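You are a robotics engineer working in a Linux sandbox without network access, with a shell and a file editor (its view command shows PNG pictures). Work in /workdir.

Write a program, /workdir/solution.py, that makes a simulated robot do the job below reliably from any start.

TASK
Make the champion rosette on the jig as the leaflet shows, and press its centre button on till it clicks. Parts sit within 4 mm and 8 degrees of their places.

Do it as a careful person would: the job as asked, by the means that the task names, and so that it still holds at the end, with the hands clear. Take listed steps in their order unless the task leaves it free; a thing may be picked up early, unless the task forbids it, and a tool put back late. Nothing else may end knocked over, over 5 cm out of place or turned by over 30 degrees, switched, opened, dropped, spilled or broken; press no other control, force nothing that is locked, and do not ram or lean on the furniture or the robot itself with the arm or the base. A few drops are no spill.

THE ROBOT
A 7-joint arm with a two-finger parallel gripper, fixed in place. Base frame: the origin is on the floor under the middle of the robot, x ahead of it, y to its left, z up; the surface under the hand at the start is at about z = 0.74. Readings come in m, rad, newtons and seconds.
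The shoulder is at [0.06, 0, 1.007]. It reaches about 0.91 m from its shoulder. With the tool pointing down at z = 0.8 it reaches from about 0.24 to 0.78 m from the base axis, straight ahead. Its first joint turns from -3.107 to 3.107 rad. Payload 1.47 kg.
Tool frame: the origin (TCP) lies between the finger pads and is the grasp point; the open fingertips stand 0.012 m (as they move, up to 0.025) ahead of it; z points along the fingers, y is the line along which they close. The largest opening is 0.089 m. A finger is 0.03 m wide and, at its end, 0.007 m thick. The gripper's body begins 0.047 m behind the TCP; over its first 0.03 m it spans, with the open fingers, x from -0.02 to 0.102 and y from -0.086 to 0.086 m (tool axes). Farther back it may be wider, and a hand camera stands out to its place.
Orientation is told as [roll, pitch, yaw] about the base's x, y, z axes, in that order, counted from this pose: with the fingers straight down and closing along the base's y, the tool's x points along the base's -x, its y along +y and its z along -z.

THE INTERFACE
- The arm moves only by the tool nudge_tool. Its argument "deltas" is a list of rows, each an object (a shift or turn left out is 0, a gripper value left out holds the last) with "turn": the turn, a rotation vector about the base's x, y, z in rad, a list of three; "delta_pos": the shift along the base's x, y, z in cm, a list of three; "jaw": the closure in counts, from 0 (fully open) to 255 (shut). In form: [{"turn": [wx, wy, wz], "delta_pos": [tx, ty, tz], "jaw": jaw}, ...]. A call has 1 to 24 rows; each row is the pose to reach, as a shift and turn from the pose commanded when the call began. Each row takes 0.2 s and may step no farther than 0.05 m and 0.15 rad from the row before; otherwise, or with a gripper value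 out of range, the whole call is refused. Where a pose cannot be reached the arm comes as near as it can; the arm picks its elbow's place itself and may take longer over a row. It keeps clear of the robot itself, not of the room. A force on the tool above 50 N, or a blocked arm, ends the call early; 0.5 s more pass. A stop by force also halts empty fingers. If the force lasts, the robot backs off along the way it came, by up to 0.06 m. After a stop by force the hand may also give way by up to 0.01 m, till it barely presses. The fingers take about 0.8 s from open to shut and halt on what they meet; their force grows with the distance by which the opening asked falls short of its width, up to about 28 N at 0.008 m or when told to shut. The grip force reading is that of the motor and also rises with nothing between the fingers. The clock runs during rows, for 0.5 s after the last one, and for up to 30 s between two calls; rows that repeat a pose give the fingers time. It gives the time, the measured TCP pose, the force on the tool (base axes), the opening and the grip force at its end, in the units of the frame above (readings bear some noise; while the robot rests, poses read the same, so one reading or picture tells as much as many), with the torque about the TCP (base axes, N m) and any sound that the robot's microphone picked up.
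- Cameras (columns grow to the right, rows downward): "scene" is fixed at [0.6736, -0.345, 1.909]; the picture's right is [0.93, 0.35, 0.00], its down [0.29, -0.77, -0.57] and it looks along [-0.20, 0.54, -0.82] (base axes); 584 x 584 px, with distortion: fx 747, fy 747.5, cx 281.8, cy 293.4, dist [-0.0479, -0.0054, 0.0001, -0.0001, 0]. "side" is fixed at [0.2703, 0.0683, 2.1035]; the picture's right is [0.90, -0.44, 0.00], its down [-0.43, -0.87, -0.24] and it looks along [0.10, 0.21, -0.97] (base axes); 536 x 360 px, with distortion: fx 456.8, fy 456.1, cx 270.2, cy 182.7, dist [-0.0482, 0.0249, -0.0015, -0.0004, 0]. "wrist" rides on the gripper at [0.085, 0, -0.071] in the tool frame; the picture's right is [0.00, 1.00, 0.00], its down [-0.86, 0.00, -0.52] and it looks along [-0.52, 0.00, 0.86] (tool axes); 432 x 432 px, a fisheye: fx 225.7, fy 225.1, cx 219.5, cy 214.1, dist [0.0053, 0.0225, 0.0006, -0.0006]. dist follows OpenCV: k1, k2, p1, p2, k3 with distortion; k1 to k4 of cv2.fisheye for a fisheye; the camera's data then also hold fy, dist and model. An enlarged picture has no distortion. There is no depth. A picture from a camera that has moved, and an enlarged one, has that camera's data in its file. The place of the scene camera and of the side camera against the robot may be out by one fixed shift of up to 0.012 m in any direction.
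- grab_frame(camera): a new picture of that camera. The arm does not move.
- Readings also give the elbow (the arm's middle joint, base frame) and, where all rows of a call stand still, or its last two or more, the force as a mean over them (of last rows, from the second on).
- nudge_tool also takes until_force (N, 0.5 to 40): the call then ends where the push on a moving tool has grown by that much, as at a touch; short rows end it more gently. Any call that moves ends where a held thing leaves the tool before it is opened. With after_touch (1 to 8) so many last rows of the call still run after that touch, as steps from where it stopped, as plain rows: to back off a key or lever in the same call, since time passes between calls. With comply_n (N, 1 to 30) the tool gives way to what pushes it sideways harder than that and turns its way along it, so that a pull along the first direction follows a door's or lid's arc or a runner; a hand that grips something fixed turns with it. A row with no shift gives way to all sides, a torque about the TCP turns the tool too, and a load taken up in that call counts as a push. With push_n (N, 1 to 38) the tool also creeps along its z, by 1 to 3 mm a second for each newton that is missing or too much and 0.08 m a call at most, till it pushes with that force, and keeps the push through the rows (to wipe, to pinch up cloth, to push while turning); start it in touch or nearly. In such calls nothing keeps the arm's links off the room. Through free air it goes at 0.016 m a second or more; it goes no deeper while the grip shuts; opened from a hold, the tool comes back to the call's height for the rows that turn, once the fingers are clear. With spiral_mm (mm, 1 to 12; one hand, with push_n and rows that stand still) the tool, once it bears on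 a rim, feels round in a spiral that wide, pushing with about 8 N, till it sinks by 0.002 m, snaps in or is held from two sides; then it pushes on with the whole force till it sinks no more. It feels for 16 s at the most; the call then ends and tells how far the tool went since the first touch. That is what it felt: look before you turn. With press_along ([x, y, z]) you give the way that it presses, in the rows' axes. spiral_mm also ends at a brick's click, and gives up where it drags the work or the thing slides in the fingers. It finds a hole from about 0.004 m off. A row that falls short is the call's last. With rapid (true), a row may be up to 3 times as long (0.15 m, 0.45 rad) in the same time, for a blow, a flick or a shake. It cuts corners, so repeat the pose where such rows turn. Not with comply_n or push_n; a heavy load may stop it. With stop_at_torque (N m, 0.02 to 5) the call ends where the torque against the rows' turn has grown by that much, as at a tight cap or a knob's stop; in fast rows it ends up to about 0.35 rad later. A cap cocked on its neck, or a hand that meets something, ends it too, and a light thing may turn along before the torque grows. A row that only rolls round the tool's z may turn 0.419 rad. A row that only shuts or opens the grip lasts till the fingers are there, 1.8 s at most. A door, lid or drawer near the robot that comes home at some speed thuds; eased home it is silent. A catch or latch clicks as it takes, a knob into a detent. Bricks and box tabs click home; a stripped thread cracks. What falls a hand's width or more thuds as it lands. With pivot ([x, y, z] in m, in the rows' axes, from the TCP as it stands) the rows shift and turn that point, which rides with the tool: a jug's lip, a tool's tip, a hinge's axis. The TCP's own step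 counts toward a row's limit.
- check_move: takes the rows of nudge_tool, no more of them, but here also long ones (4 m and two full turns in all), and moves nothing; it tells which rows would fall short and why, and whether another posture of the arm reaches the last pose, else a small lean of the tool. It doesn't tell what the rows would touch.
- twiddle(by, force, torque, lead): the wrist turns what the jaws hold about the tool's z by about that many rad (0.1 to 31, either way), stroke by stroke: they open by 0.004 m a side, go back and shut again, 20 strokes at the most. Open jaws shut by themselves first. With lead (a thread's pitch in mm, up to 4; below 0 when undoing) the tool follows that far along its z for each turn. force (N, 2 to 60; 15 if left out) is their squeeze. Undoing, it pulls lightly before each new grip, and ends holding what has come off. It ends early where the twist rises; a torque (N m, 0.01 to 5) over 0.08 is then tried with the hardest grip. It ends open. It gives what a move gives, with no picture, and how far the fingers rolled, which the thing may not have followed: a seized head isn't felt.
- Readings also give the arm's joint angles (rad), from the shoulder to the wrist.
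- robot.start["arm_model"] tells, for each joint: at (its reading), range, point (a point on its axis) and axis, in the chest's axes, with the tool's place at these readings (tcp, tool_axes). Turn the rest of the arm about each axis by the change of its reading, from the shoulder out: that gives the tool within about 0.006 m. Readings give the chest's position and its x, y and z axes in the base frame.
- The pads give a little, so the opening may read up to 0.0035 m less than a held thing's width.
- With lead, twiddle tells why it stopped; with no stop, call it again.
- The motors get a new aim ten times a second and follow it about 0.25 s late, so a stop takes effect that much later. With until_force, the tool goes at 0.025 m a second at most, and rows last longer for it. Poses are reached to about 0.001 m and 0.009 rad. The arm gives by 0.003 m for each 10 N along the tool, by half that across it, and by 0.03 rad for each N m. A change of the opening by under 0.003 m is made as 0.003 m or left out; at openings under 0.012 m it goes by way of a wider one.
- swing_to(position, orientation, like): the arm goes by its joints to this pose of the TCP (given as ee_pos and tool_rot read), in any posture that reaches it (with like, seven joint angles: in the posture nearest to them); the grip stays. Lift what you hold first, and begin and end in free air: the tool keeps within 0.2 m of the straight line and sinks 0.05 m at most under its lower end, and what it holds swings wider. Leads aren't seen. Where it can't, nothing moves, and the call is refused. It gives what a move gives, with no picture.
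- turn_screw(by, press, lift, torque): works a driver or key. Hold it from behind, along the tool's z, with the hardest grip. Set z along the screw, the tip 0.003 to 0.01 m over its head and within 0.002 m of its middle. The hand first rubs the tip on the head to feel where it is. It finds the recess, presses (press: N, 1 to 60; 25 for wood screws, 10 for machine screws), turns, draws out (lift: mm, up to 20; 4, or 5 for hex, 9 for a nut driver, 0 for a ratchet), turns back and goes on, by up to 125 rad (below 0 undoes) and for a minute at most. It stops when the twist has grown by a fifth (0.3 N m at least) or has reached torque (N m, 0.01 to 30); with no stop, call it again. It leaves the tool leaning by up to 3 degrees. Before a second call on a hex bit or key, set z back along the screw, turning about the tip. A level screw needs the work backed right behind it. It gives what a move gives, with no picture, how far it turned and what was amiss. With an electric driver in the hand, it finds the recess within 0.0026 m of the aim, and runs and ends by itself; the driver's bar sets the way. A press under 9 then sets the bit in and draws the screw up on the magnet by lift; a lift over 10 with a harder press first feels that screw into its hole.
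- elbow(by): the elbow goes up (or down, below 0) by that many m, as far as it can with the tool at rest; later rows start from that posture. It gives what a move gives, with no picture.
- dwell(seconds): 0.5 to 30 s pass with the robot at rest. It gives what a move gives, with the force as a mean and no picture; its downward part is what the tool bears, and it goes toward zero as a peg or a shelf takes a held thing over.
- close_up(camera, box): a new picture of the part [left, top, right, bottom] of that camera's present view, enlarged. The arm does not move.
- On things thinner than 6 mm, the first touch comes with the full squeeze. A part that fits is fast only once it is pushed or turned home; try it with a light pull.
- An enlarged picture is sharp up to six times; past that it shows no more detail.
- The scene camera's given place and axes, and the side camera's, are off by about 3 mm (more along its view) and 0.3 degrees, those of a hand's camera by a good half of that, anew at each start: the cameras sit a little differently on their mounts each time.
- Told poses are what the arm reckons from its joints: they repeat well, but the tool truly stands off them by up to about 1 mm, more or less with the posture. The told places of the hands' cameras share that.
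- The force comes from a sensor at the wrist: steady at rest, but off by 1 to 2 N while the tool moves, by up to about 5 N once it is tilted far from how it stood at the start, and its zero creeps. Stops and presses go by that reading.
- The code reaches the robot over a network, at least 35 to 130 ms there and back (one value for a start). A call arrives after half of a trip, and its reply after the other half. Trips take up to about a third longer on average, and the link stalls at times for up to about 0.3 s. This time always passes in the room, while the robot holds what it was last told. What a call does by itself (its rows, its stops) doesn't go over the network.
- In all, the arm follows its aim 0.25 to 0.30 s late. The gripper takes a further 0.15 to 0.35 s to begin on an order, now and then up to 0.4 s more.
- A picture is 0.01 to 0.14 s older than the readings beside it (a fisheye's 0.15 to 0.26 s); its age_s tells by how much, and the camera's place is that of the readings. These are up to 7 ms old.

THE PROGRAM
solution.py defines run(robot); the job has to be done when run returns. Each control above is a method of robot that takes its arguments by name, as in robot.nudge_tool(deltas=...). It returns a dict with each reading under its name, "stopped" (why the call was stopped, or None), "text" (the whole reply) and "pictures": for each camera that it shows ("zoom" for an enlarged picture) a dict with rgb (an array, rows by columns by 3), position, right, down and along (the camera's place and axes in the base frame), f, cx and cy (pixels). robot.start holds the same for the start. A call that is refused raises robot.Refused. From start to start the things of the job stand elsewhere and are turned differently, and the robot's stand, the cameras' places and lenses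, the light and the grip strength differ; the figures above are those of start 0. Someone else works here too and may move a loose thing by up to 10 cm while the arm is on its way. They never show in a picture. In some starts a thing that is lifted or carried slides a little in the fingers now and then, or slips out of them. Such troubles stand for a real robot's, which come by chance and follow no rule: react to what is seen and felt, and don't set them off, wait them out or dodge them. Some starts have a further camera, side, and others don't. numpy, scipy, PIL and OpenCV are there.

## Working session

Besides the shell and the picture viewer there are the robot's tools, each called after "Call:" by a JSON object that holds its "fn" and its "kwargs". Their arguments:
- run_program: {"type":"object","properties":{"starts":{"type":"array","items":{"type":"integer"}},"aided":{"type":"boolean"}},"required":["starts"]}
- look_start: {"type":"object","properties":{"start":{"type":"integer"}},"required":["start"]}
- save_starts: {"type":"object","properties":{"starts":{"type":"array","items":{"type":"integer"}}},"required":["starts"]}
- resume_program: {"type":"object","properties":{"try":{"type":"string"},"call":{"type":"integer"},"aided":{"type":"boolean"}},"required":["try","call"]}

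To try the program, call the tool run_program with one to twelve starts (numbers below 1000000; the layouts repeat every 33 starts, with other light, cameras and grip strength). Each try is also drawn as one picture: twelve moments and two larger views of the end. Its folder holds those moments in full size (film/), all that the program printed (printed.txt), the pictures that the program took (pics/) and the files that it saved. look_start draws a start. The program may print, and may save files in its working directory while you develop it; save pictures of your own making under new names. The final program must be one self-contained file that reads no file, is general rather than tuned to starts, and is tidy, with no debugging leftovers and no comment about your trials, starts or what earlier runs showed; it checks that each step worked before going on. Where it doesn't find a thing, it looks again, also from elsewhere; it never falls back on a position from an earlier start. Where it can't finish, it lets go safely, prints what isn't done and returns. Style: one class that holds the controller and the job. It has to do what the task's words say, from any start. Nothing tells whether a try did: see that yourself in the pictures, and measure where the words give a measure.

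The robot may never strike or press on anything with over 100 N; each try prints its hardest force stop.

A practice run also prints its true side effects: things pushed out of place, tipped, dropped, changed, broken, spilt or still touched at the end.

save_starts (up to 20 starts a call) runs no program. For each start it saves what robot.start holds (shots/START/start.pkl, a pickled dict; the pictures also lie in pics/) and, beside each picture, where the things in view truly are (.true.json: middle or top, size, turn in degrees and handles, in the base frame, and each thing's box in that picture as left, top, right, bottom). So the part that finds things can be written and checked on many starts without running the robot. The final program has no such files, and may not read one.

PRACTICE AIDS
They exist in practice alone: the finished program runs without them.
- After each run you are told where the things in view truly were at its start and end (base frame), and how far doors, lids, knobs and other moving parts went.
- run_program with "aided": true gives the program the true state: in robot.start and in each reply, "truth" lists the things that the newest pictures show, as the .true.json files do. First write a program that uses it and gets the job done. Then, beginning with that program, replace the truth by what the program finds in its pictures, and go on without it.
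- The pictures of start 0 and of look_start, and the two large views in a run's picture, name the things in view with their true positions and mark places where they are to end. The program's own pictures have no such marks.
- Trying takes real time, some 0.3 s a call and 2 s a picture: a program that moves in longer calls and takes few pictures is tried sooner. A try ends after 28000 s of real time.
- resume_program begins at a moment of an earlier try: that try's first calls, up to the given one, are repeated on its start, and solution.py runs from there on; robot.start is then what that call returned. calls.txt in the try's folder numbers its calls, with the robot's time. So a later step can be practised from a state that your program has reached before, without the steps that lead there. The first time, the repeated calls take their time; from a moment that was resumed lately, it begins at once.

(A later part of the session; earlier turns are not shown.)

Call:
{"fn": "run_program", "kwargs": {"starts": [29], "aided": true}}

```text
start 29: the program ran to its end; ended at 1 s after 11 calls; force stops 0; side effects: none; picture: runs/003_start29/film.png
truly, at the start (base frame, m): backing disc middle [0.351, 0.578, 0.755], turned -126.0 degrees; red streamer middle [0.162, 0.494, 0.753], turned -23.0 degrees; yellow streamer middle [0.111, 0.516, 0.753], turned -23.0 degrees; blue streamer middle [0.213, 0.473, 0.753], turned -23.0 degrees; blue frill middle [0.542, 0.278, 0.749], turned 98.0 degrees; red frill middle [0.436, 0.115, 0.748], turned 30.0 degrees; yellow frill middle [0.664, 0.016, 0.746], turned 123.0 degrees; centre button middle [0.584, 0.139, 0.747], turned -148.0 degrees
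truly, at the end (base frame, m): backing disc middle [0.351, 0.578, 0.755], turned -126.0 degrees; red streamer middle [0.162, 0.494, 0.753], turned -23.0 degrees; yellow streamer middle [0.111, 0.516, 0.753], turned -23.0 degrees; blue streamer middle [0.213, 0.473, 0.753], turned -23.0 degrees; blue frill middle [0.542, 0.278, 0.749], turned 98.0 degrees; red frill middle [0.436, 0.115, 0.748], turned 30.0 degrees; yellow frill middle [0.664, 0.016, 0.746], turned 123.0 degrees; centre button middle [0.584, 0.139, 0.747], turned -148.0 degrees
t has an f, cx and cy of its own
{'position': array([-0.354 ,  0.3022,  1.4484]), 'right': array([ 0.0388, -0.9992,  0.    ]), 'down': array([-0.6619, -0.0257, -0.7492]), 'along': array([ 0.7486,  0.0291, -0.6624]), 'f': 1813.4, 'cx': 34.1, 'cy': 374.9, 'age_s': 0.043, 'rgb': (584, 584, 3)}
1.81 times; it has an f, cx and cy of its own
{'position': array([0.2756, 0.151 , 1.0954]), 'right': array([0.0021, 1.    , 0.0013]), 'down': array([ 0.8569, -0.0025,  0.5154]), 'along': array([ 0.5154,  0.    , -0.8569]), 'f': 408.5, 'cx': 263.5, 'cy': 250.8, 'age_s': 0.202, 'rgb': (432, 432, 3)}
dict_keys(['stopped', 'text', '1.81 times; it has an f, cx and cy of its own', 'truth', 'pictures'])
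t: 1.4
ee_pos: [0.3607, 0.1516, 1.0354]
tool_rot: [0.002, 0.0, 0.0]
wrist_force: [0.3, 0.0, 0.2]
moment: [-0.01, 0.05, 0.01]
finger_gap: 0.0888
grasp_force: 0.0
joint angles: [1.129, -0.576, -0.518, 2.293, -0.278, 1.368, -2.402]
elbow: [0.0319, -0.121, 1.2771]
joints allow a turn about the tool's z of: [5.934, -1.745]
chest position: [-0.0, 0.0001, 1.0071]
chest axes: [[1.0, 0.0, 0.0], [0.0, 1.0, 0.0], [0.0, 0.0, 1.0]] dict_keys(['stopped', 'text', 't', 'ee_pos', 'tool_rot', 'wrist_force', 'moment', 'finger_gap', 'grasp_force', 'joint angles', 'elbow', "joints allow a turn about the tool's z of", 'chest position', 'chest axes', 'truth', 'pictures']) []
[{'name': 'backing disc', 'centre': [0.351, 0.578, 0.755], 'size': [0.06, 0.06, 0.03], 'yaw': -126.0, 'tilt': 0, 'foot_top_z': [0.74, 0.77]}, {'name': 'red streamer', 'centre': [0.162, 0.494, 0.753], 'size': [0.03, 0.168, 0.002], 'yaw': -23.0, 'tilt': 0, 'foot_top_z': [0.752, 0.753]}, {'name': 'yellow streamer', 'centre': [0.111, 0.516, 0.753], 'size': [0.03, 0.168, 0.002], 'yaw': -23.0, 'tilt': 0, 'foot_top_z': [0.752, 0.753]}, {'name': 'blue streamer', 'centre': [0.213, 0.473, 0.753], 'size': [0.03, 0.168, 0.002], 'yaw': -23.0, 'tilt': 0, 'foot_top_z': [0.752, 0.753]}, {'name': 'blue frill', 'centre': [0.542, 0.278, 0.749], 'size': [0.12, 0.12, 0.019], 'yaw': 98.0, 'tilt': 0, 'foot_top_z': [0.74, 0.759]}, {'name': 'red frill', 'centre': [0.436, 0.115, 0.748], 'size': [0.096, 0.096, 0.015], 'yaw': 30.0, 'tilt': 0, 'foot_top_z': [0.74, 0.755]}, {'name': 'yellow frill', 'centre': [0.664, 0.016, 0.746], 'size': [0.072, 0.072, 0.012], 'yaw': 123.0, 'tilt': 0, 'foot_top_z': [0.74, 0.752]}, {'name': 'centre button', 'centre': [0.584, 0.139, 0.747], 'size': [0.042, 0.042, 0.014], 'yaw': -148.0, 'tilt': 0, 'foot_top_z': [0.74, 0.753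]}]
```

```bash
cd /workdir; ls -R runs/003_start29; cat runs/003_start29/calls.txt
```

```text
runs/003_start29:
calls.txt
film
film.png
pics
printed.txt
solution.py

runs/003_start29/film:
00_0s.png
01_0s.png
02_0s.png
03_0s.png
04_0s.png
05_0s.png
06_1s.png
07_1s.png
08_1s.png
09_1s.png
10_1s.png
11_1s.png

runs/003_start29/pics:
000_scene.json
000_scene.png
000_side.json
000_side.png
000_wrist.json
000_wrist.png
001_zoom.json
001_zoom.png
002_zoom.json
002_zoom.png
003_zoom.json
003_zoom.png
004_zoom.json
004_zoom.png
005_zoom.json
005_zoom.png
006_zoom.json
006_zoom.png
007_zoom.json
007_zoom.png
008_zoom.json
008_zoom.png
009_zoom.json
009_zoom.png
010_zoom.json
010_zoom.png
1 0.1 s close_up
2 0.1 s close_up
3 0.2 s close_up
4 0.2 s close_up
5 0.3 s close_up
6 0.3 s close_up
7 0.4 s close_up
8 0.4 s close_up
9 0.5 s close_up
10 0.6 s close_up
11 1.4 s nudge_tool
```

View /workdir/runs/003_start29/film.png

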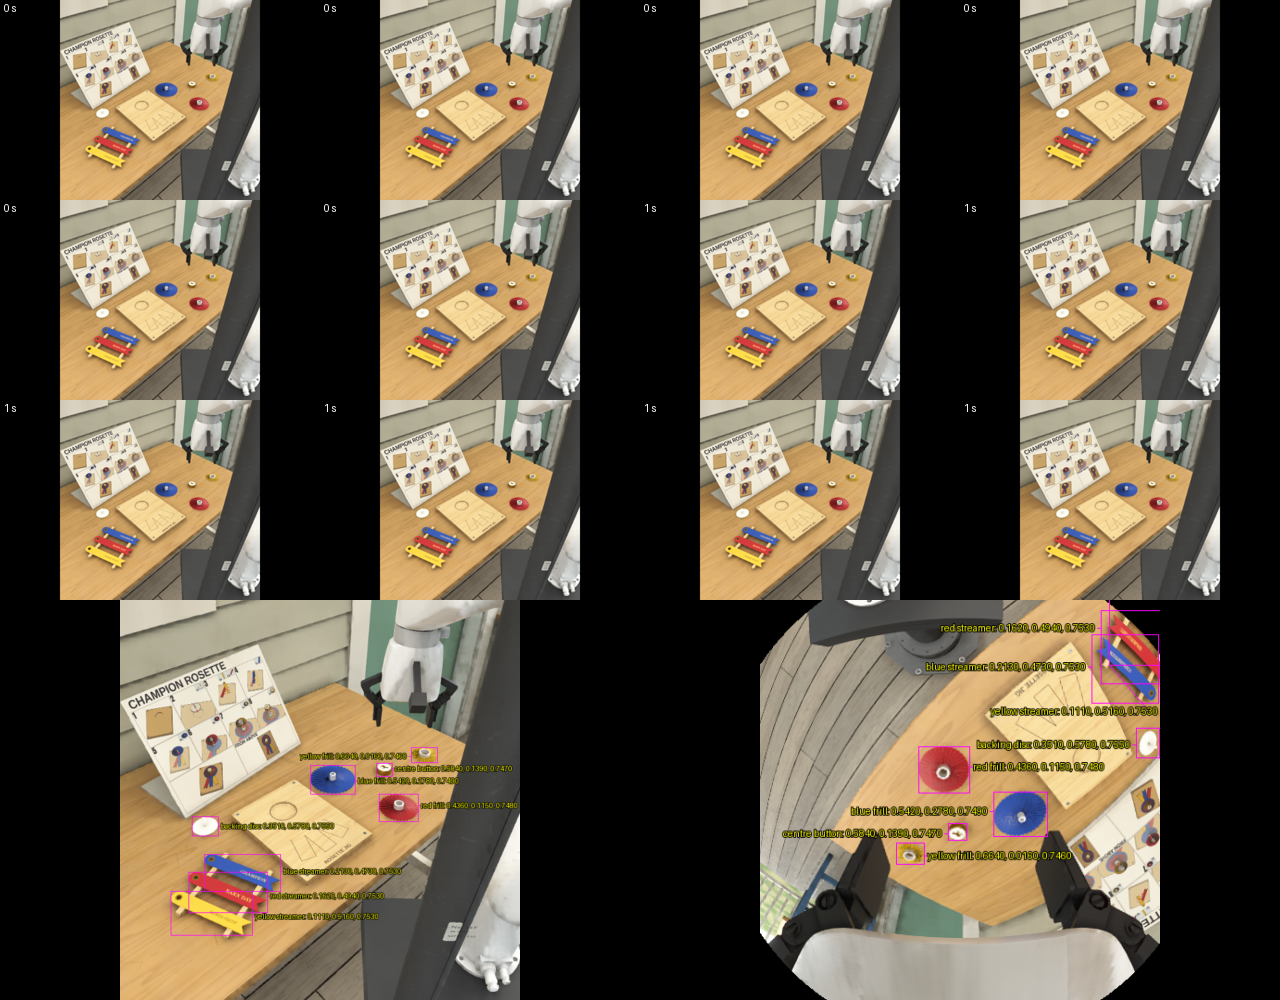

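```bash
cd /workdir; cat > my/tile.py <<'E'
import sys,numpy as np,cv2,os
# tile.py out cols size files...
out,cols,size=sys.argv[1],int(sys.argv[2]),int(sys.argv[3])
ims=[]
for f in sys.argv[4:]:
    im=cv2.imread(f); s=size/max(im.shape[:2])
    im=cv2.resize(im,None,fx=s,fy=s,interpolation=cv2.INTER_AREA if s<1 else cv2.INTER_CUBIC)
    c=np.zeros((size,size,3),np.uint8); c[:im.shape[0],:im.shape[1]]=im[:size,:size]
    p=f.split('/'); lab=(p[1][:12]+' ' if p[0]=='runs' else '')+p[-1][:-4]
    cv2.putText(c,lab,(3,12),0,0.4,(255,0,255),1); ims.append(c)
while len(ims)%cols: ims.append(ims[0]*0)
cv2.imwrite(out,np.vstack([np.hstack(ims[i:i+cols]) for i in range(0,len(ims),cols)]))
E
P=runs/003_start29/pics; python3 my/tile.py my/t.png 3 584 $P/00[1-9]_zoom.png
```

```text
(no output)
```

View /workdir/my/t.png

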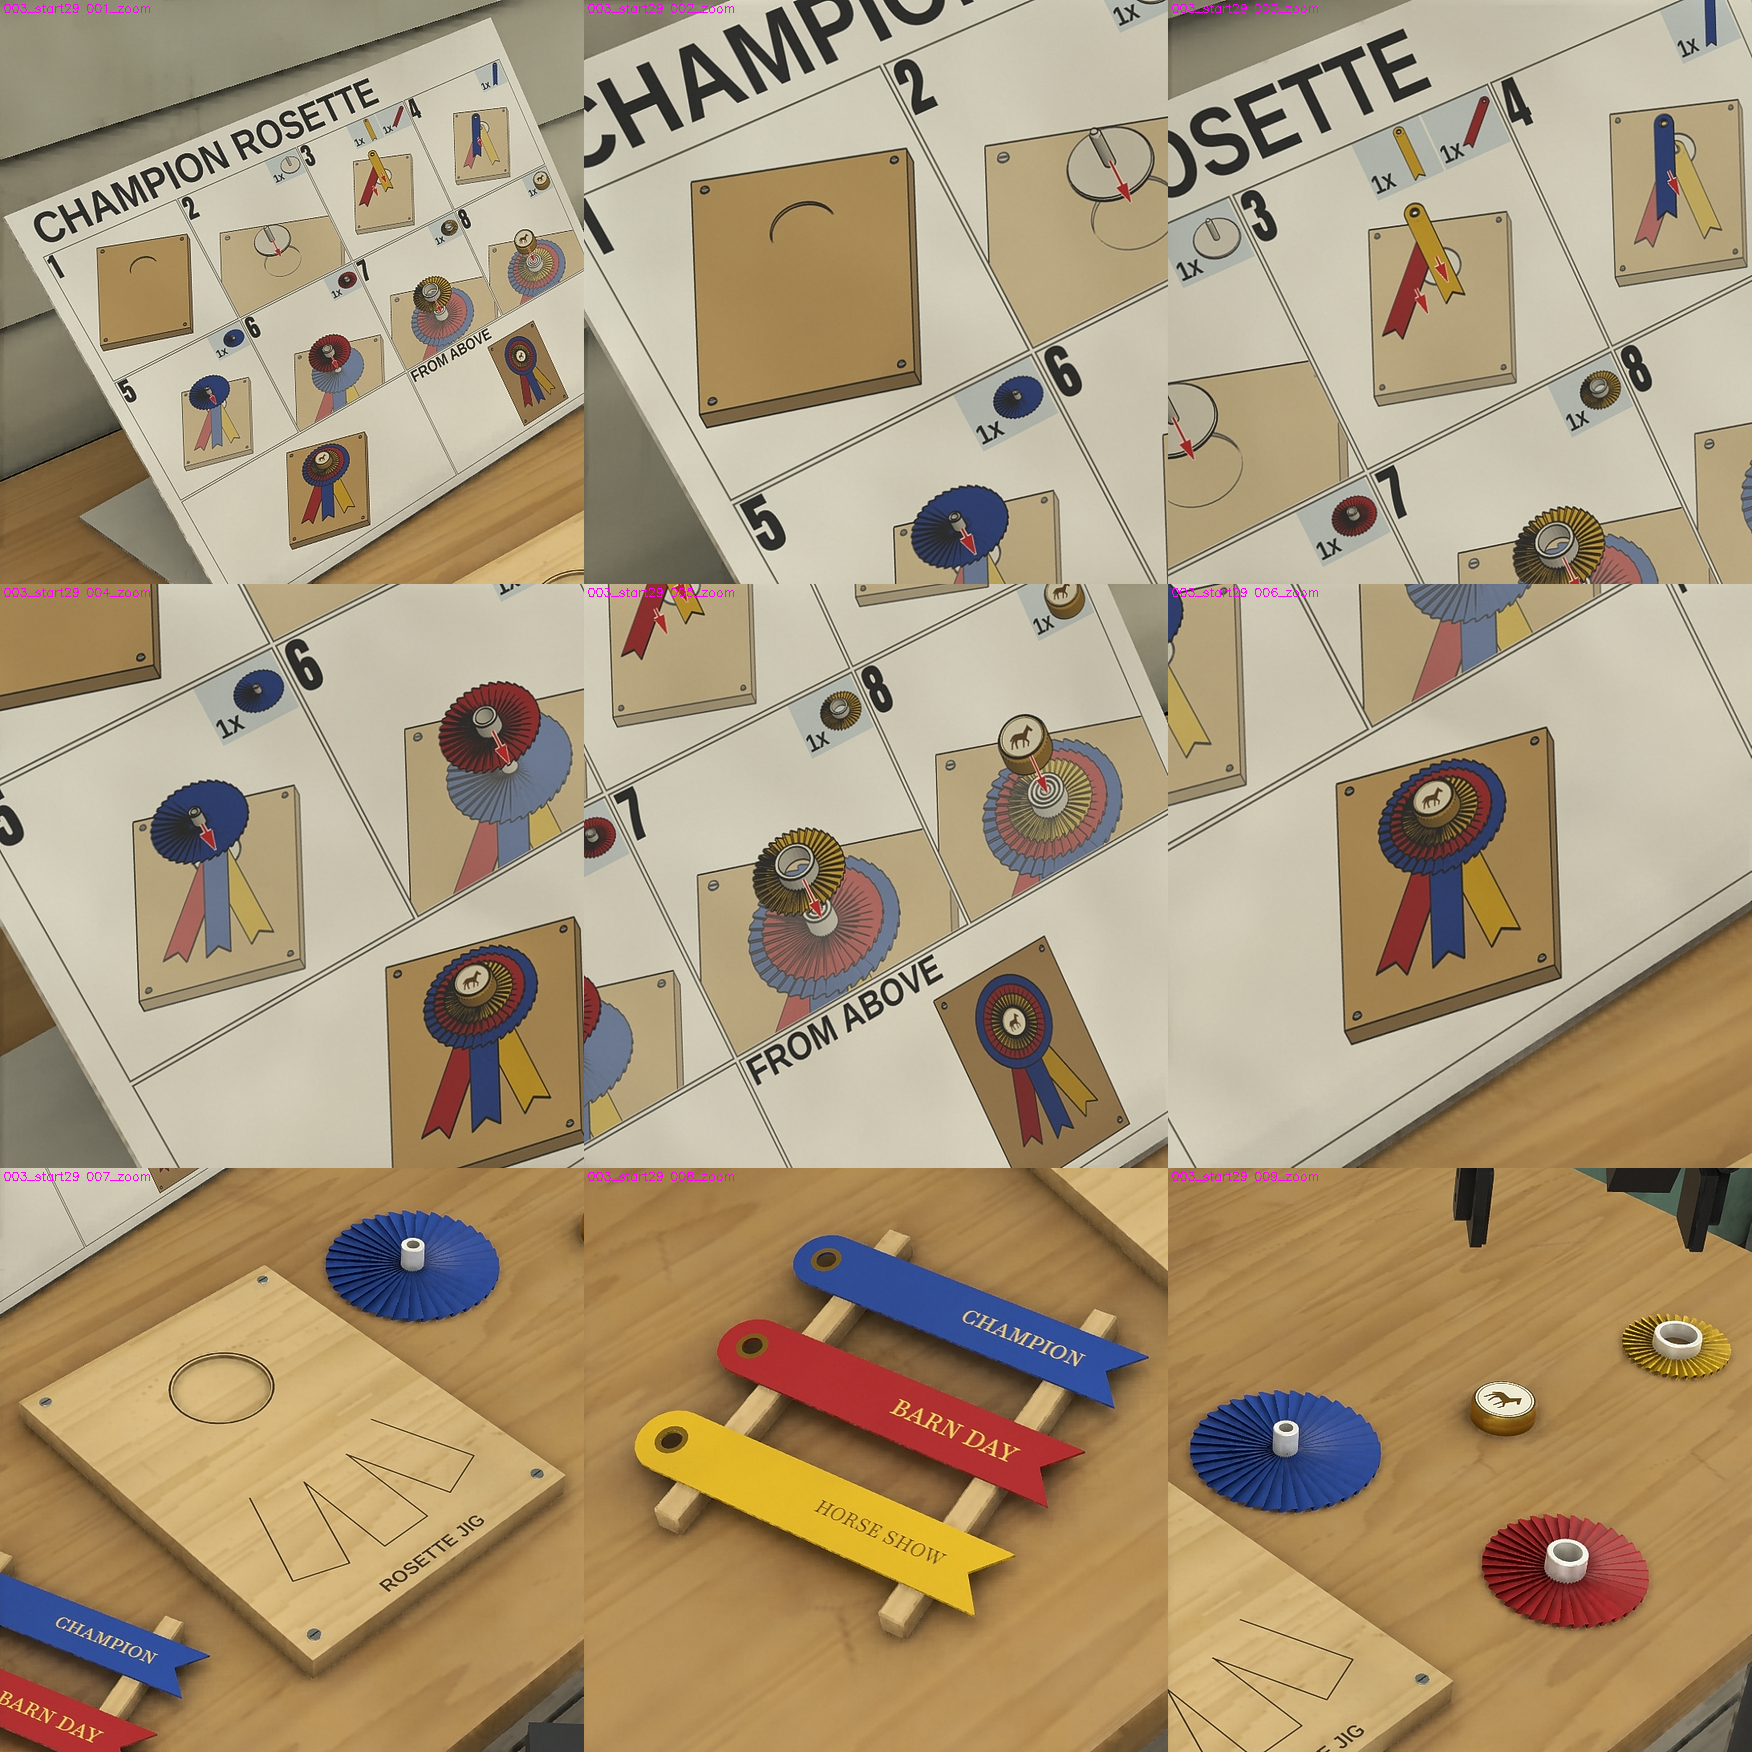

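```bash
cd /workdir; cat > my/stats.py <<'E'
import json,glob,numpy as np,pickle
T={}
for i in range(33):
    d={}
    for f in glob.glob(f'shots/{i}/pics/*.true.json'):
        for t in json.load(open(f))['things']: d[t['name']]=t
    T[i]=d
names=sorted({n for d in T.values() for n in d})
for n in names:
    L=[d[n] for d in T.values() if n in d]
    c=np.array([t.get('centre',t.get('top')) for t in L]); r=np.hypot(c[:,0]-.06,c[:,1]); a=np.degrees(np.arctan2(c[:,1],c[:,0]-.06))
    print(n,len(L),'r',r.min().round(3),r.max().round(3),'az',a.min().round(),a.max().round(),{tuple(t['size']) for t in L},{tuple(t['foot_top_z']) for t in L},min(t['yaw'] for t in L),max(t['yaw'] for t in L))
for i in range(33):
    s=pickle.load(open(f'shots/{i}/start.pkl','rb')); print(i,s['joint angles'],s['pictures']['side']['position'],s['pictures']['side']['f'],s['pictures']['side']['rgb'].shape)
pickle.dump(T,open('my/truth.pkl','wb'))
E
python3 my/stats.py; python3 -c "import cv2,scipy,numpy;print(cv2.__version__,scipy.__version__,numpy.__version__)"; python3 my/tile.py my/t.png 6 320 shots/{0..32}/pics/000_wrist.png
```

```text
backing disc 33 r 0.335 0.835 az 10.0 92.0 {(0.06, 0.06, 0.03)} {(0.74, 0.77)} -178.0 176.0
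blue frill 33 r 0.447 0.746 az -26.0 43.0 {(0.12, 0.12, 0.019)} {(0.74, 0.759)} -153.0 146.0
blue streamer 33 r 0.394 0.712 az 14.0 91.0 {(0.03, 0.168, 0.002)} {(0.752, 0.753)} -103.0 -22.0
centre button 33 r 0.291 0.847 az -36.0 31.0 {(0.042, 0.042, 0.014)} {(0.74, 0.753)} -163.0 160.0
red frill 33 r 0.334 0.83 az -35.0 40.0 {(0.096, 0.096, 0.015)} {(0.74, 0.755)} -174.0 174.0
red streamer 33 r 0.423 0.734 az 20.0 94.0 {(0.03, 0.168, 0.002)} {(0.752, 0.753)} -103.0 -22.0
rosette leaflet 4 r 0.711 0.871 az 44.0 51.0 {(0.42, 0.193, 0.265)} {(0.74, 1.005)} -49.0 -36.0
streamer rest 21 r 0.419 0.648 az 20.0 94.0 {(0.17, 0.122, 0.012)} {(0.74, 0.752)} -103.0 -22.0
yellow frill 33 r 0.353 0.778 az -43.0 40.0 {(0.072, 0.072, 0.012)} {(0.74, 0.752)} -157.0 180.0
yellow streamer 33 r 0.457 0.766 az 25.0 96.0 {(0.03, 0.168, 0.002)} {(0.752, 0.753)} -103.0 -22.0
0 [0.976, 0.023, 0.009, 1.852, 0.0, 1.265, -2.155] [0.2703 0.0683 2.1035] 456.8 (360, 536, 3)
1 [0.447, 0.017, 0.086, 1.913, -0.002, 1.211, -2.609] [ 0.3621 -0.0359  2.1098] 456.8 (360, 536, 3)
2 [1.154, -0.497, 0.012, 2.19, 0.002, 1.45, -1.986] [0.1175 0.2655 1.848 ] 285.3 (360, 536, 3)
3 [1.571, -0.787, -1.087, 2.105, -0.681, 1.494, -2.438] [0.2509 0.0839 1.7743] 313.4 (360, 536, 3)
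4 [1.372, -0.265, -0.005, 2.283, -0.003, 1.127, -1.773] [-0.003   0.3085  1.7536] 346.8 (360, 536, 3)
5 [1.323, 0.087, 0.007, 1.868, 0.0, 1.187, -1.812] [0.3581 0.1602 1.7219] 287.9 (360, 536, 3)
6 [1.829, -0.089, 0.026, 1.981, 0.0, 1.25, -1.288] [0.3238 0.4888 1.8292] 422.0 (360, 536, 3)
7 [1.627, -0.342, 0.007, 2.211, 0.003, 1.271, -1.508] [0.096  0.361  1.8283] 406.5 (360, 536, 3)
8 [0.892, -0.445, 0.002, 2.384, 0.003, 1.203, -2.248] [0.0761 0.1274 1.7353] 366.5 (360, 536, 3)
9 [1.442, -0.869, -0.798, 2.152, -0.581, 1.663, -2.344] [0.3238 0.1534 1.8323] 273.0 (360, 536, 3)
10 [1.513, -0.747, -1.025, 2.183, -0.627, 1.438, -2.41] [0.4868 0.0416 1.781 ] 278.3 (360, 536, 3)
11 [0.986, -0.117, 0.003, 2.021, 0.0, 1.236, -2.154] [0.1411 0.1414 2.1699] 456.8 (360, 536, 3)
12 [1.227, -0.478, 0.052, 2.157, 0.024, 1.463, -1.871] [0.2149 0.1118 2.0992] 456.8 (360, 536, 3)
13 [1.679, 0.152, 0.01, 1.599, -0.002, 1.389, -1.45] [0.5047 0.0081 2.0412] 434.5 (360, 536, 3)
14 [1.536, -0.171, 0.01, 1.888, 0.002, 1.424, -1.597] [ 0.3172 -0.0864  2.0863] 456.8 (360, 536, 3)
15 [-0.78, -0.257, 0.304, 2.066, 0.079, 1.319, 2.637] [ 0.6186 -0.0356  1.8279] 377.7 (360, 536, 3)
16 [1.576, -0.653, -1.075, 2.084, -0.569, 1.431, -2.45] [ 0.425  -0.0164  1.7983] 282.8 (360, 536, 3)
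17 [1.721, 0.009, 0.003, 1.963, 0.0, 1.169, -1.417] [0.073  0.2869 1.8001] 389.4 (360, 536, 3)
18 [0.742, -0.216, -0.052, 1.941, -0.012, 1.415, -2.45] [0.3927 0.5825 1.7798] 306.6 (360, 536, 3)
19 [1.243, -0.552, -0.627, 2.087, -0.312, 1.518, -2.436] [ 0.3958 -0.0298  1.8197] 416.3 (360, 536, 3)
20 [1.255, -0.513, -0.668, 2.059, -0.309, 1.503, -2.47] [0.1369 0.2939 1.7966] 321.5 (360, 536, 3)
21 [1.328, -0.3, -0.01, 2.143, -0.003, 1.299, -1.824] [0.2531 0.1145 1.7996] 368.8 (360, 536, 3)
22 [0.853, 0.051, 0.019, 1.674, -0.002, 1.419, -2.271] [0.2688 0.2091 1.7875] 389.1 (360, 536, 3)
23 [1.351, -0.194, 0.007, 2.115, 0.002, 1.22, -1.785] [0.4049 0.0591 1.8446] 401.0 (360, 536, 3)
24 [1.213, -0.438, 0.021, 2.416, 0.01, 1.166, -1.915] [0.0819 0.2629 1.763 ] 313.3 (360, 536, 3)
25 [0.925, -0.126, 0.01, 1.974, 0.002, 1.293, -2.208] [0.0859 0.2043 2.0771] 456.8 (360, 536, 3)
26 [0.75, 0.035, 0.028, 1.733, 0.003, 1.375, -2.358] [0.2738 0.1505 1.7864] 334.2 (360, 536, 3)
27 [1.379, 0.056, 0.012, 1.848, 0.0, 1.237, -1.749] [ 0.1883 -0.0244  2.056 ] 456.8 (360, 536, 3)
28 [0.761, -0.216, -0.052, 1.955, -0.012, 1.401, -2.431] [0.1586 0.2099 2.1212] 456.8 (360, 536, 3)
29 [1.129, -0.574, -0.527, 2.32, -0.283, 1.34, -2.4] [ 0.5054 -0.0131  1.7832] 267.7 (360, 536, 3)
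30 [1.103, -0.024, 0.024, 1.881, 0.002, 1.285, -2.014] [0.4254 0.4561 1.8438] 368.8 (360, 536, 3)
31 [0.63, 0.021, 0.04, 1.817, -0.002, 1.304, -2.471] [0.4539 0.351  1.8841] 278.6 (360, 536, 3)
32 [1.107, -0.169, 0.019, 1.888, 0.003, 1.424, -2.018] [0.5349 0.4036 1.7666] 311.8 (360, 536, 3)
4.12.0 1.16.1 2.3.5
```

View /workdir/my/t.png

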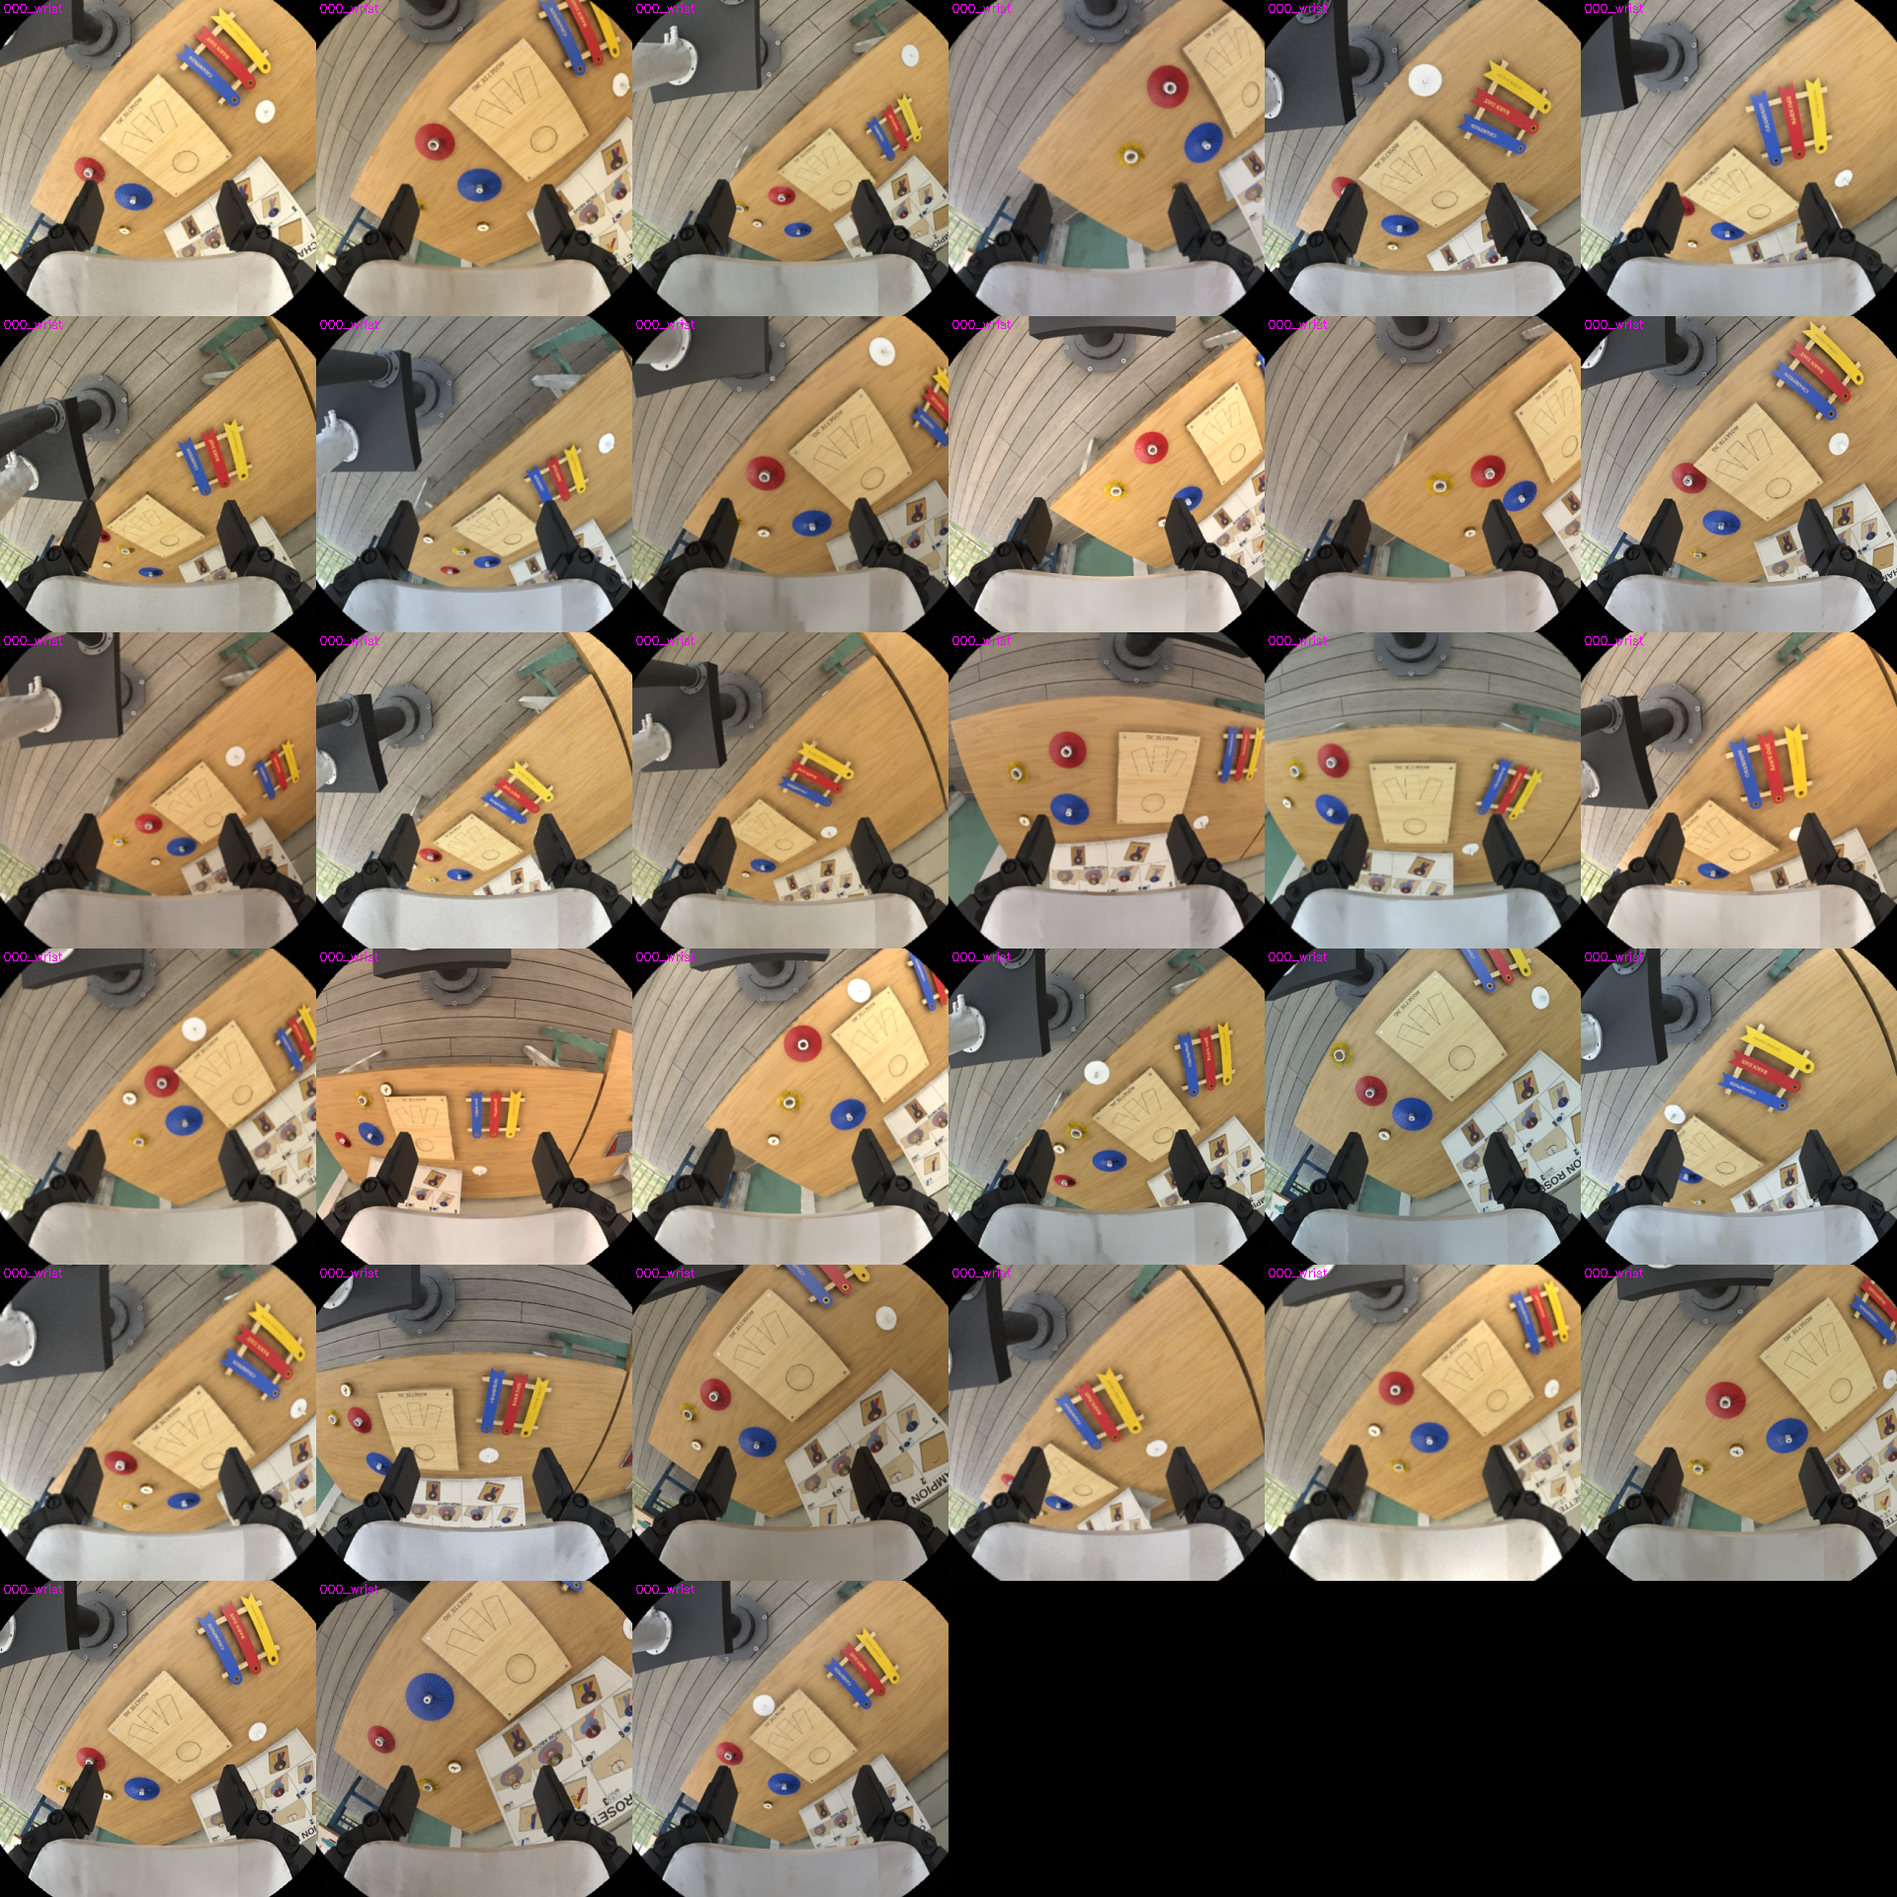

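```bash
cd /workdir; cat > my/cam.py <<'E'
import numpy as np,cv2,json,pickle
def load(path):
    d=json.load(open(path.replace('.png','.json')))
    d={k:(np.array(v) if isinstance(v,list) else v) for k,v in d.items()}
    d['rgb']=cv2.imread(path)[:,:,::-1].copy(); return d
def axes(p):
    R=np.array([p['right'],p['down'],p['along']],float); u,s,v=np.linalg.svd(R); return u@v
def project(p,X):
    c=(np.asarray(X,float)-p['position'])@axes(p).T
    m=p.get('model'); k=p.get('dist')
    if m=='fisheye':
        r=np.hypot(c[...,0],c[...,1])+1e-12; t=np.arctan2(r,c[...,2]); t2=t*t
        d=t*(1+t2*(k[0]+t2*(k[1]+t2*(k[2]+t2*k[3])))); x,y=c[...,0]/r*d,c[...,1]/r*d
    else:
        x,y=c[...,0]/c[...,2],c[...,1]/c[...,2]
        if m=='radial':
            r2=np.minimum(x*x+y*y,2.5); g=1+r2*(k[0]+r2*(k[1]+r2*k[4]))
            x,y=x*g+2*k[2]*x*y+k[3]*(r2+2*x*x),y*g+k[2]*(r2+2*y*y)+2*k[3]*x*y
    return np.stack([p['f']*x+p['cx'],p.get('fy',p['f'])*y+p['cy']],-1)
def ortho(p,c,z,half,res,ang=0):
    n=int(round(2*half/res)); g=(np.arange(n)-(n-1)/2)*res
    U,V=np.meshgrid(g,-g); ca,sa=np.cos(ang),np.sin(ang)
    X=np.stack([c[0]+ca*U-sa*V,c[1]+sa*U+ca*V,U*0+z],-1)
    uv=project(p,X).astype(np.float32)
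    return cv2.remap(p['rgb'],uv[...,0],uv[...,1],cv2.INTER_LINEAR)
E
cat > my/o.py <<'E'
import sys; sys.path.insert(0,'my')
from cam import *
T=pickle.load(open('my/truth.pkl','rb'))
for i in range(33):
    print(i,[(n,round(float(np.hypot(t['centre'][0]-.06,t['centre'][1])),3)) for n,t in T[i].items() if np.hypot(t['centre'][0]-.06,t['centre'][1])>0.69 and 'leaf' not in n])
ims=[]
for i in (29,19,2):
    s=pickle.load(open(f'shots/{i}/start.pkl','rb'))
    row=[]
    for c in ('scene','side','wrist'):
        im=ortho(s['pictures'][c],(0.4,0.3),0.755,0.64,0.002); cv2.circle(im,(150,470),355,(255,0,255)); row.append(im)
    ims.append(np.hstack(row))
cv2.imwrite('my/t.png',np.vstack(ims)[:,:,::-1])
E
python3 my/o.py
```

```text
0 [('backing disc', 0.717), ('centre button', 0.77)]
1 [('yellow frill', 0.713), ('centre button', 0.847)]
2 [('blue frill', 0.746)]
3 []
4 []
5 [('backing disc', 0.835), ('blue frill', 0.693), ('centre button', 0.696)]
6 []
7 [('backing disc', 0.737), ('blue frill', 0.706), ('red frill', 0.707)]
8 []
9 [('centre button', 0.743)]
10 [('backing disc', 0.735), ('yellow streamer', 0.706), ('centre button', 0.757)]
11 [('yellow frill', 0.778)]
12 [('red streamer', 0.734), ('yellow streamer', 0.766), ('blue streamer', 0.703)]
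13 [('backing disc', 0.802), ('blue frill', 0.71)]
14 [('centre button', 0.694)]
15 [('centre button', 0.775)]
16 [('backing disc', 0.815), ('centre button', 0.702)]
17 []
18 [('red streamer', 0.728), ('yellow streamer', 0.749), ('blue streamer', 0.712)]
19 [('backing disc', 0.823), ('red frill', 0.83)]
20 []
21 []
22 [('backing disc', 0.692)]
23 [('yellow frill', 0.766)]
24 [('backing disc', 0.719), ('blue frill', 0.69)]
25 []
26 []
27 [('yellow frill', 0.728)]
28 [('backing disc', 0.757), ('yellow frill', 0.691)]
29 []
30 [('backing disc', 0.77)]
31 [('backing disc', 0.73), ('yellow frill', 0.717)]
32 [('centre button', 0.729)]
```

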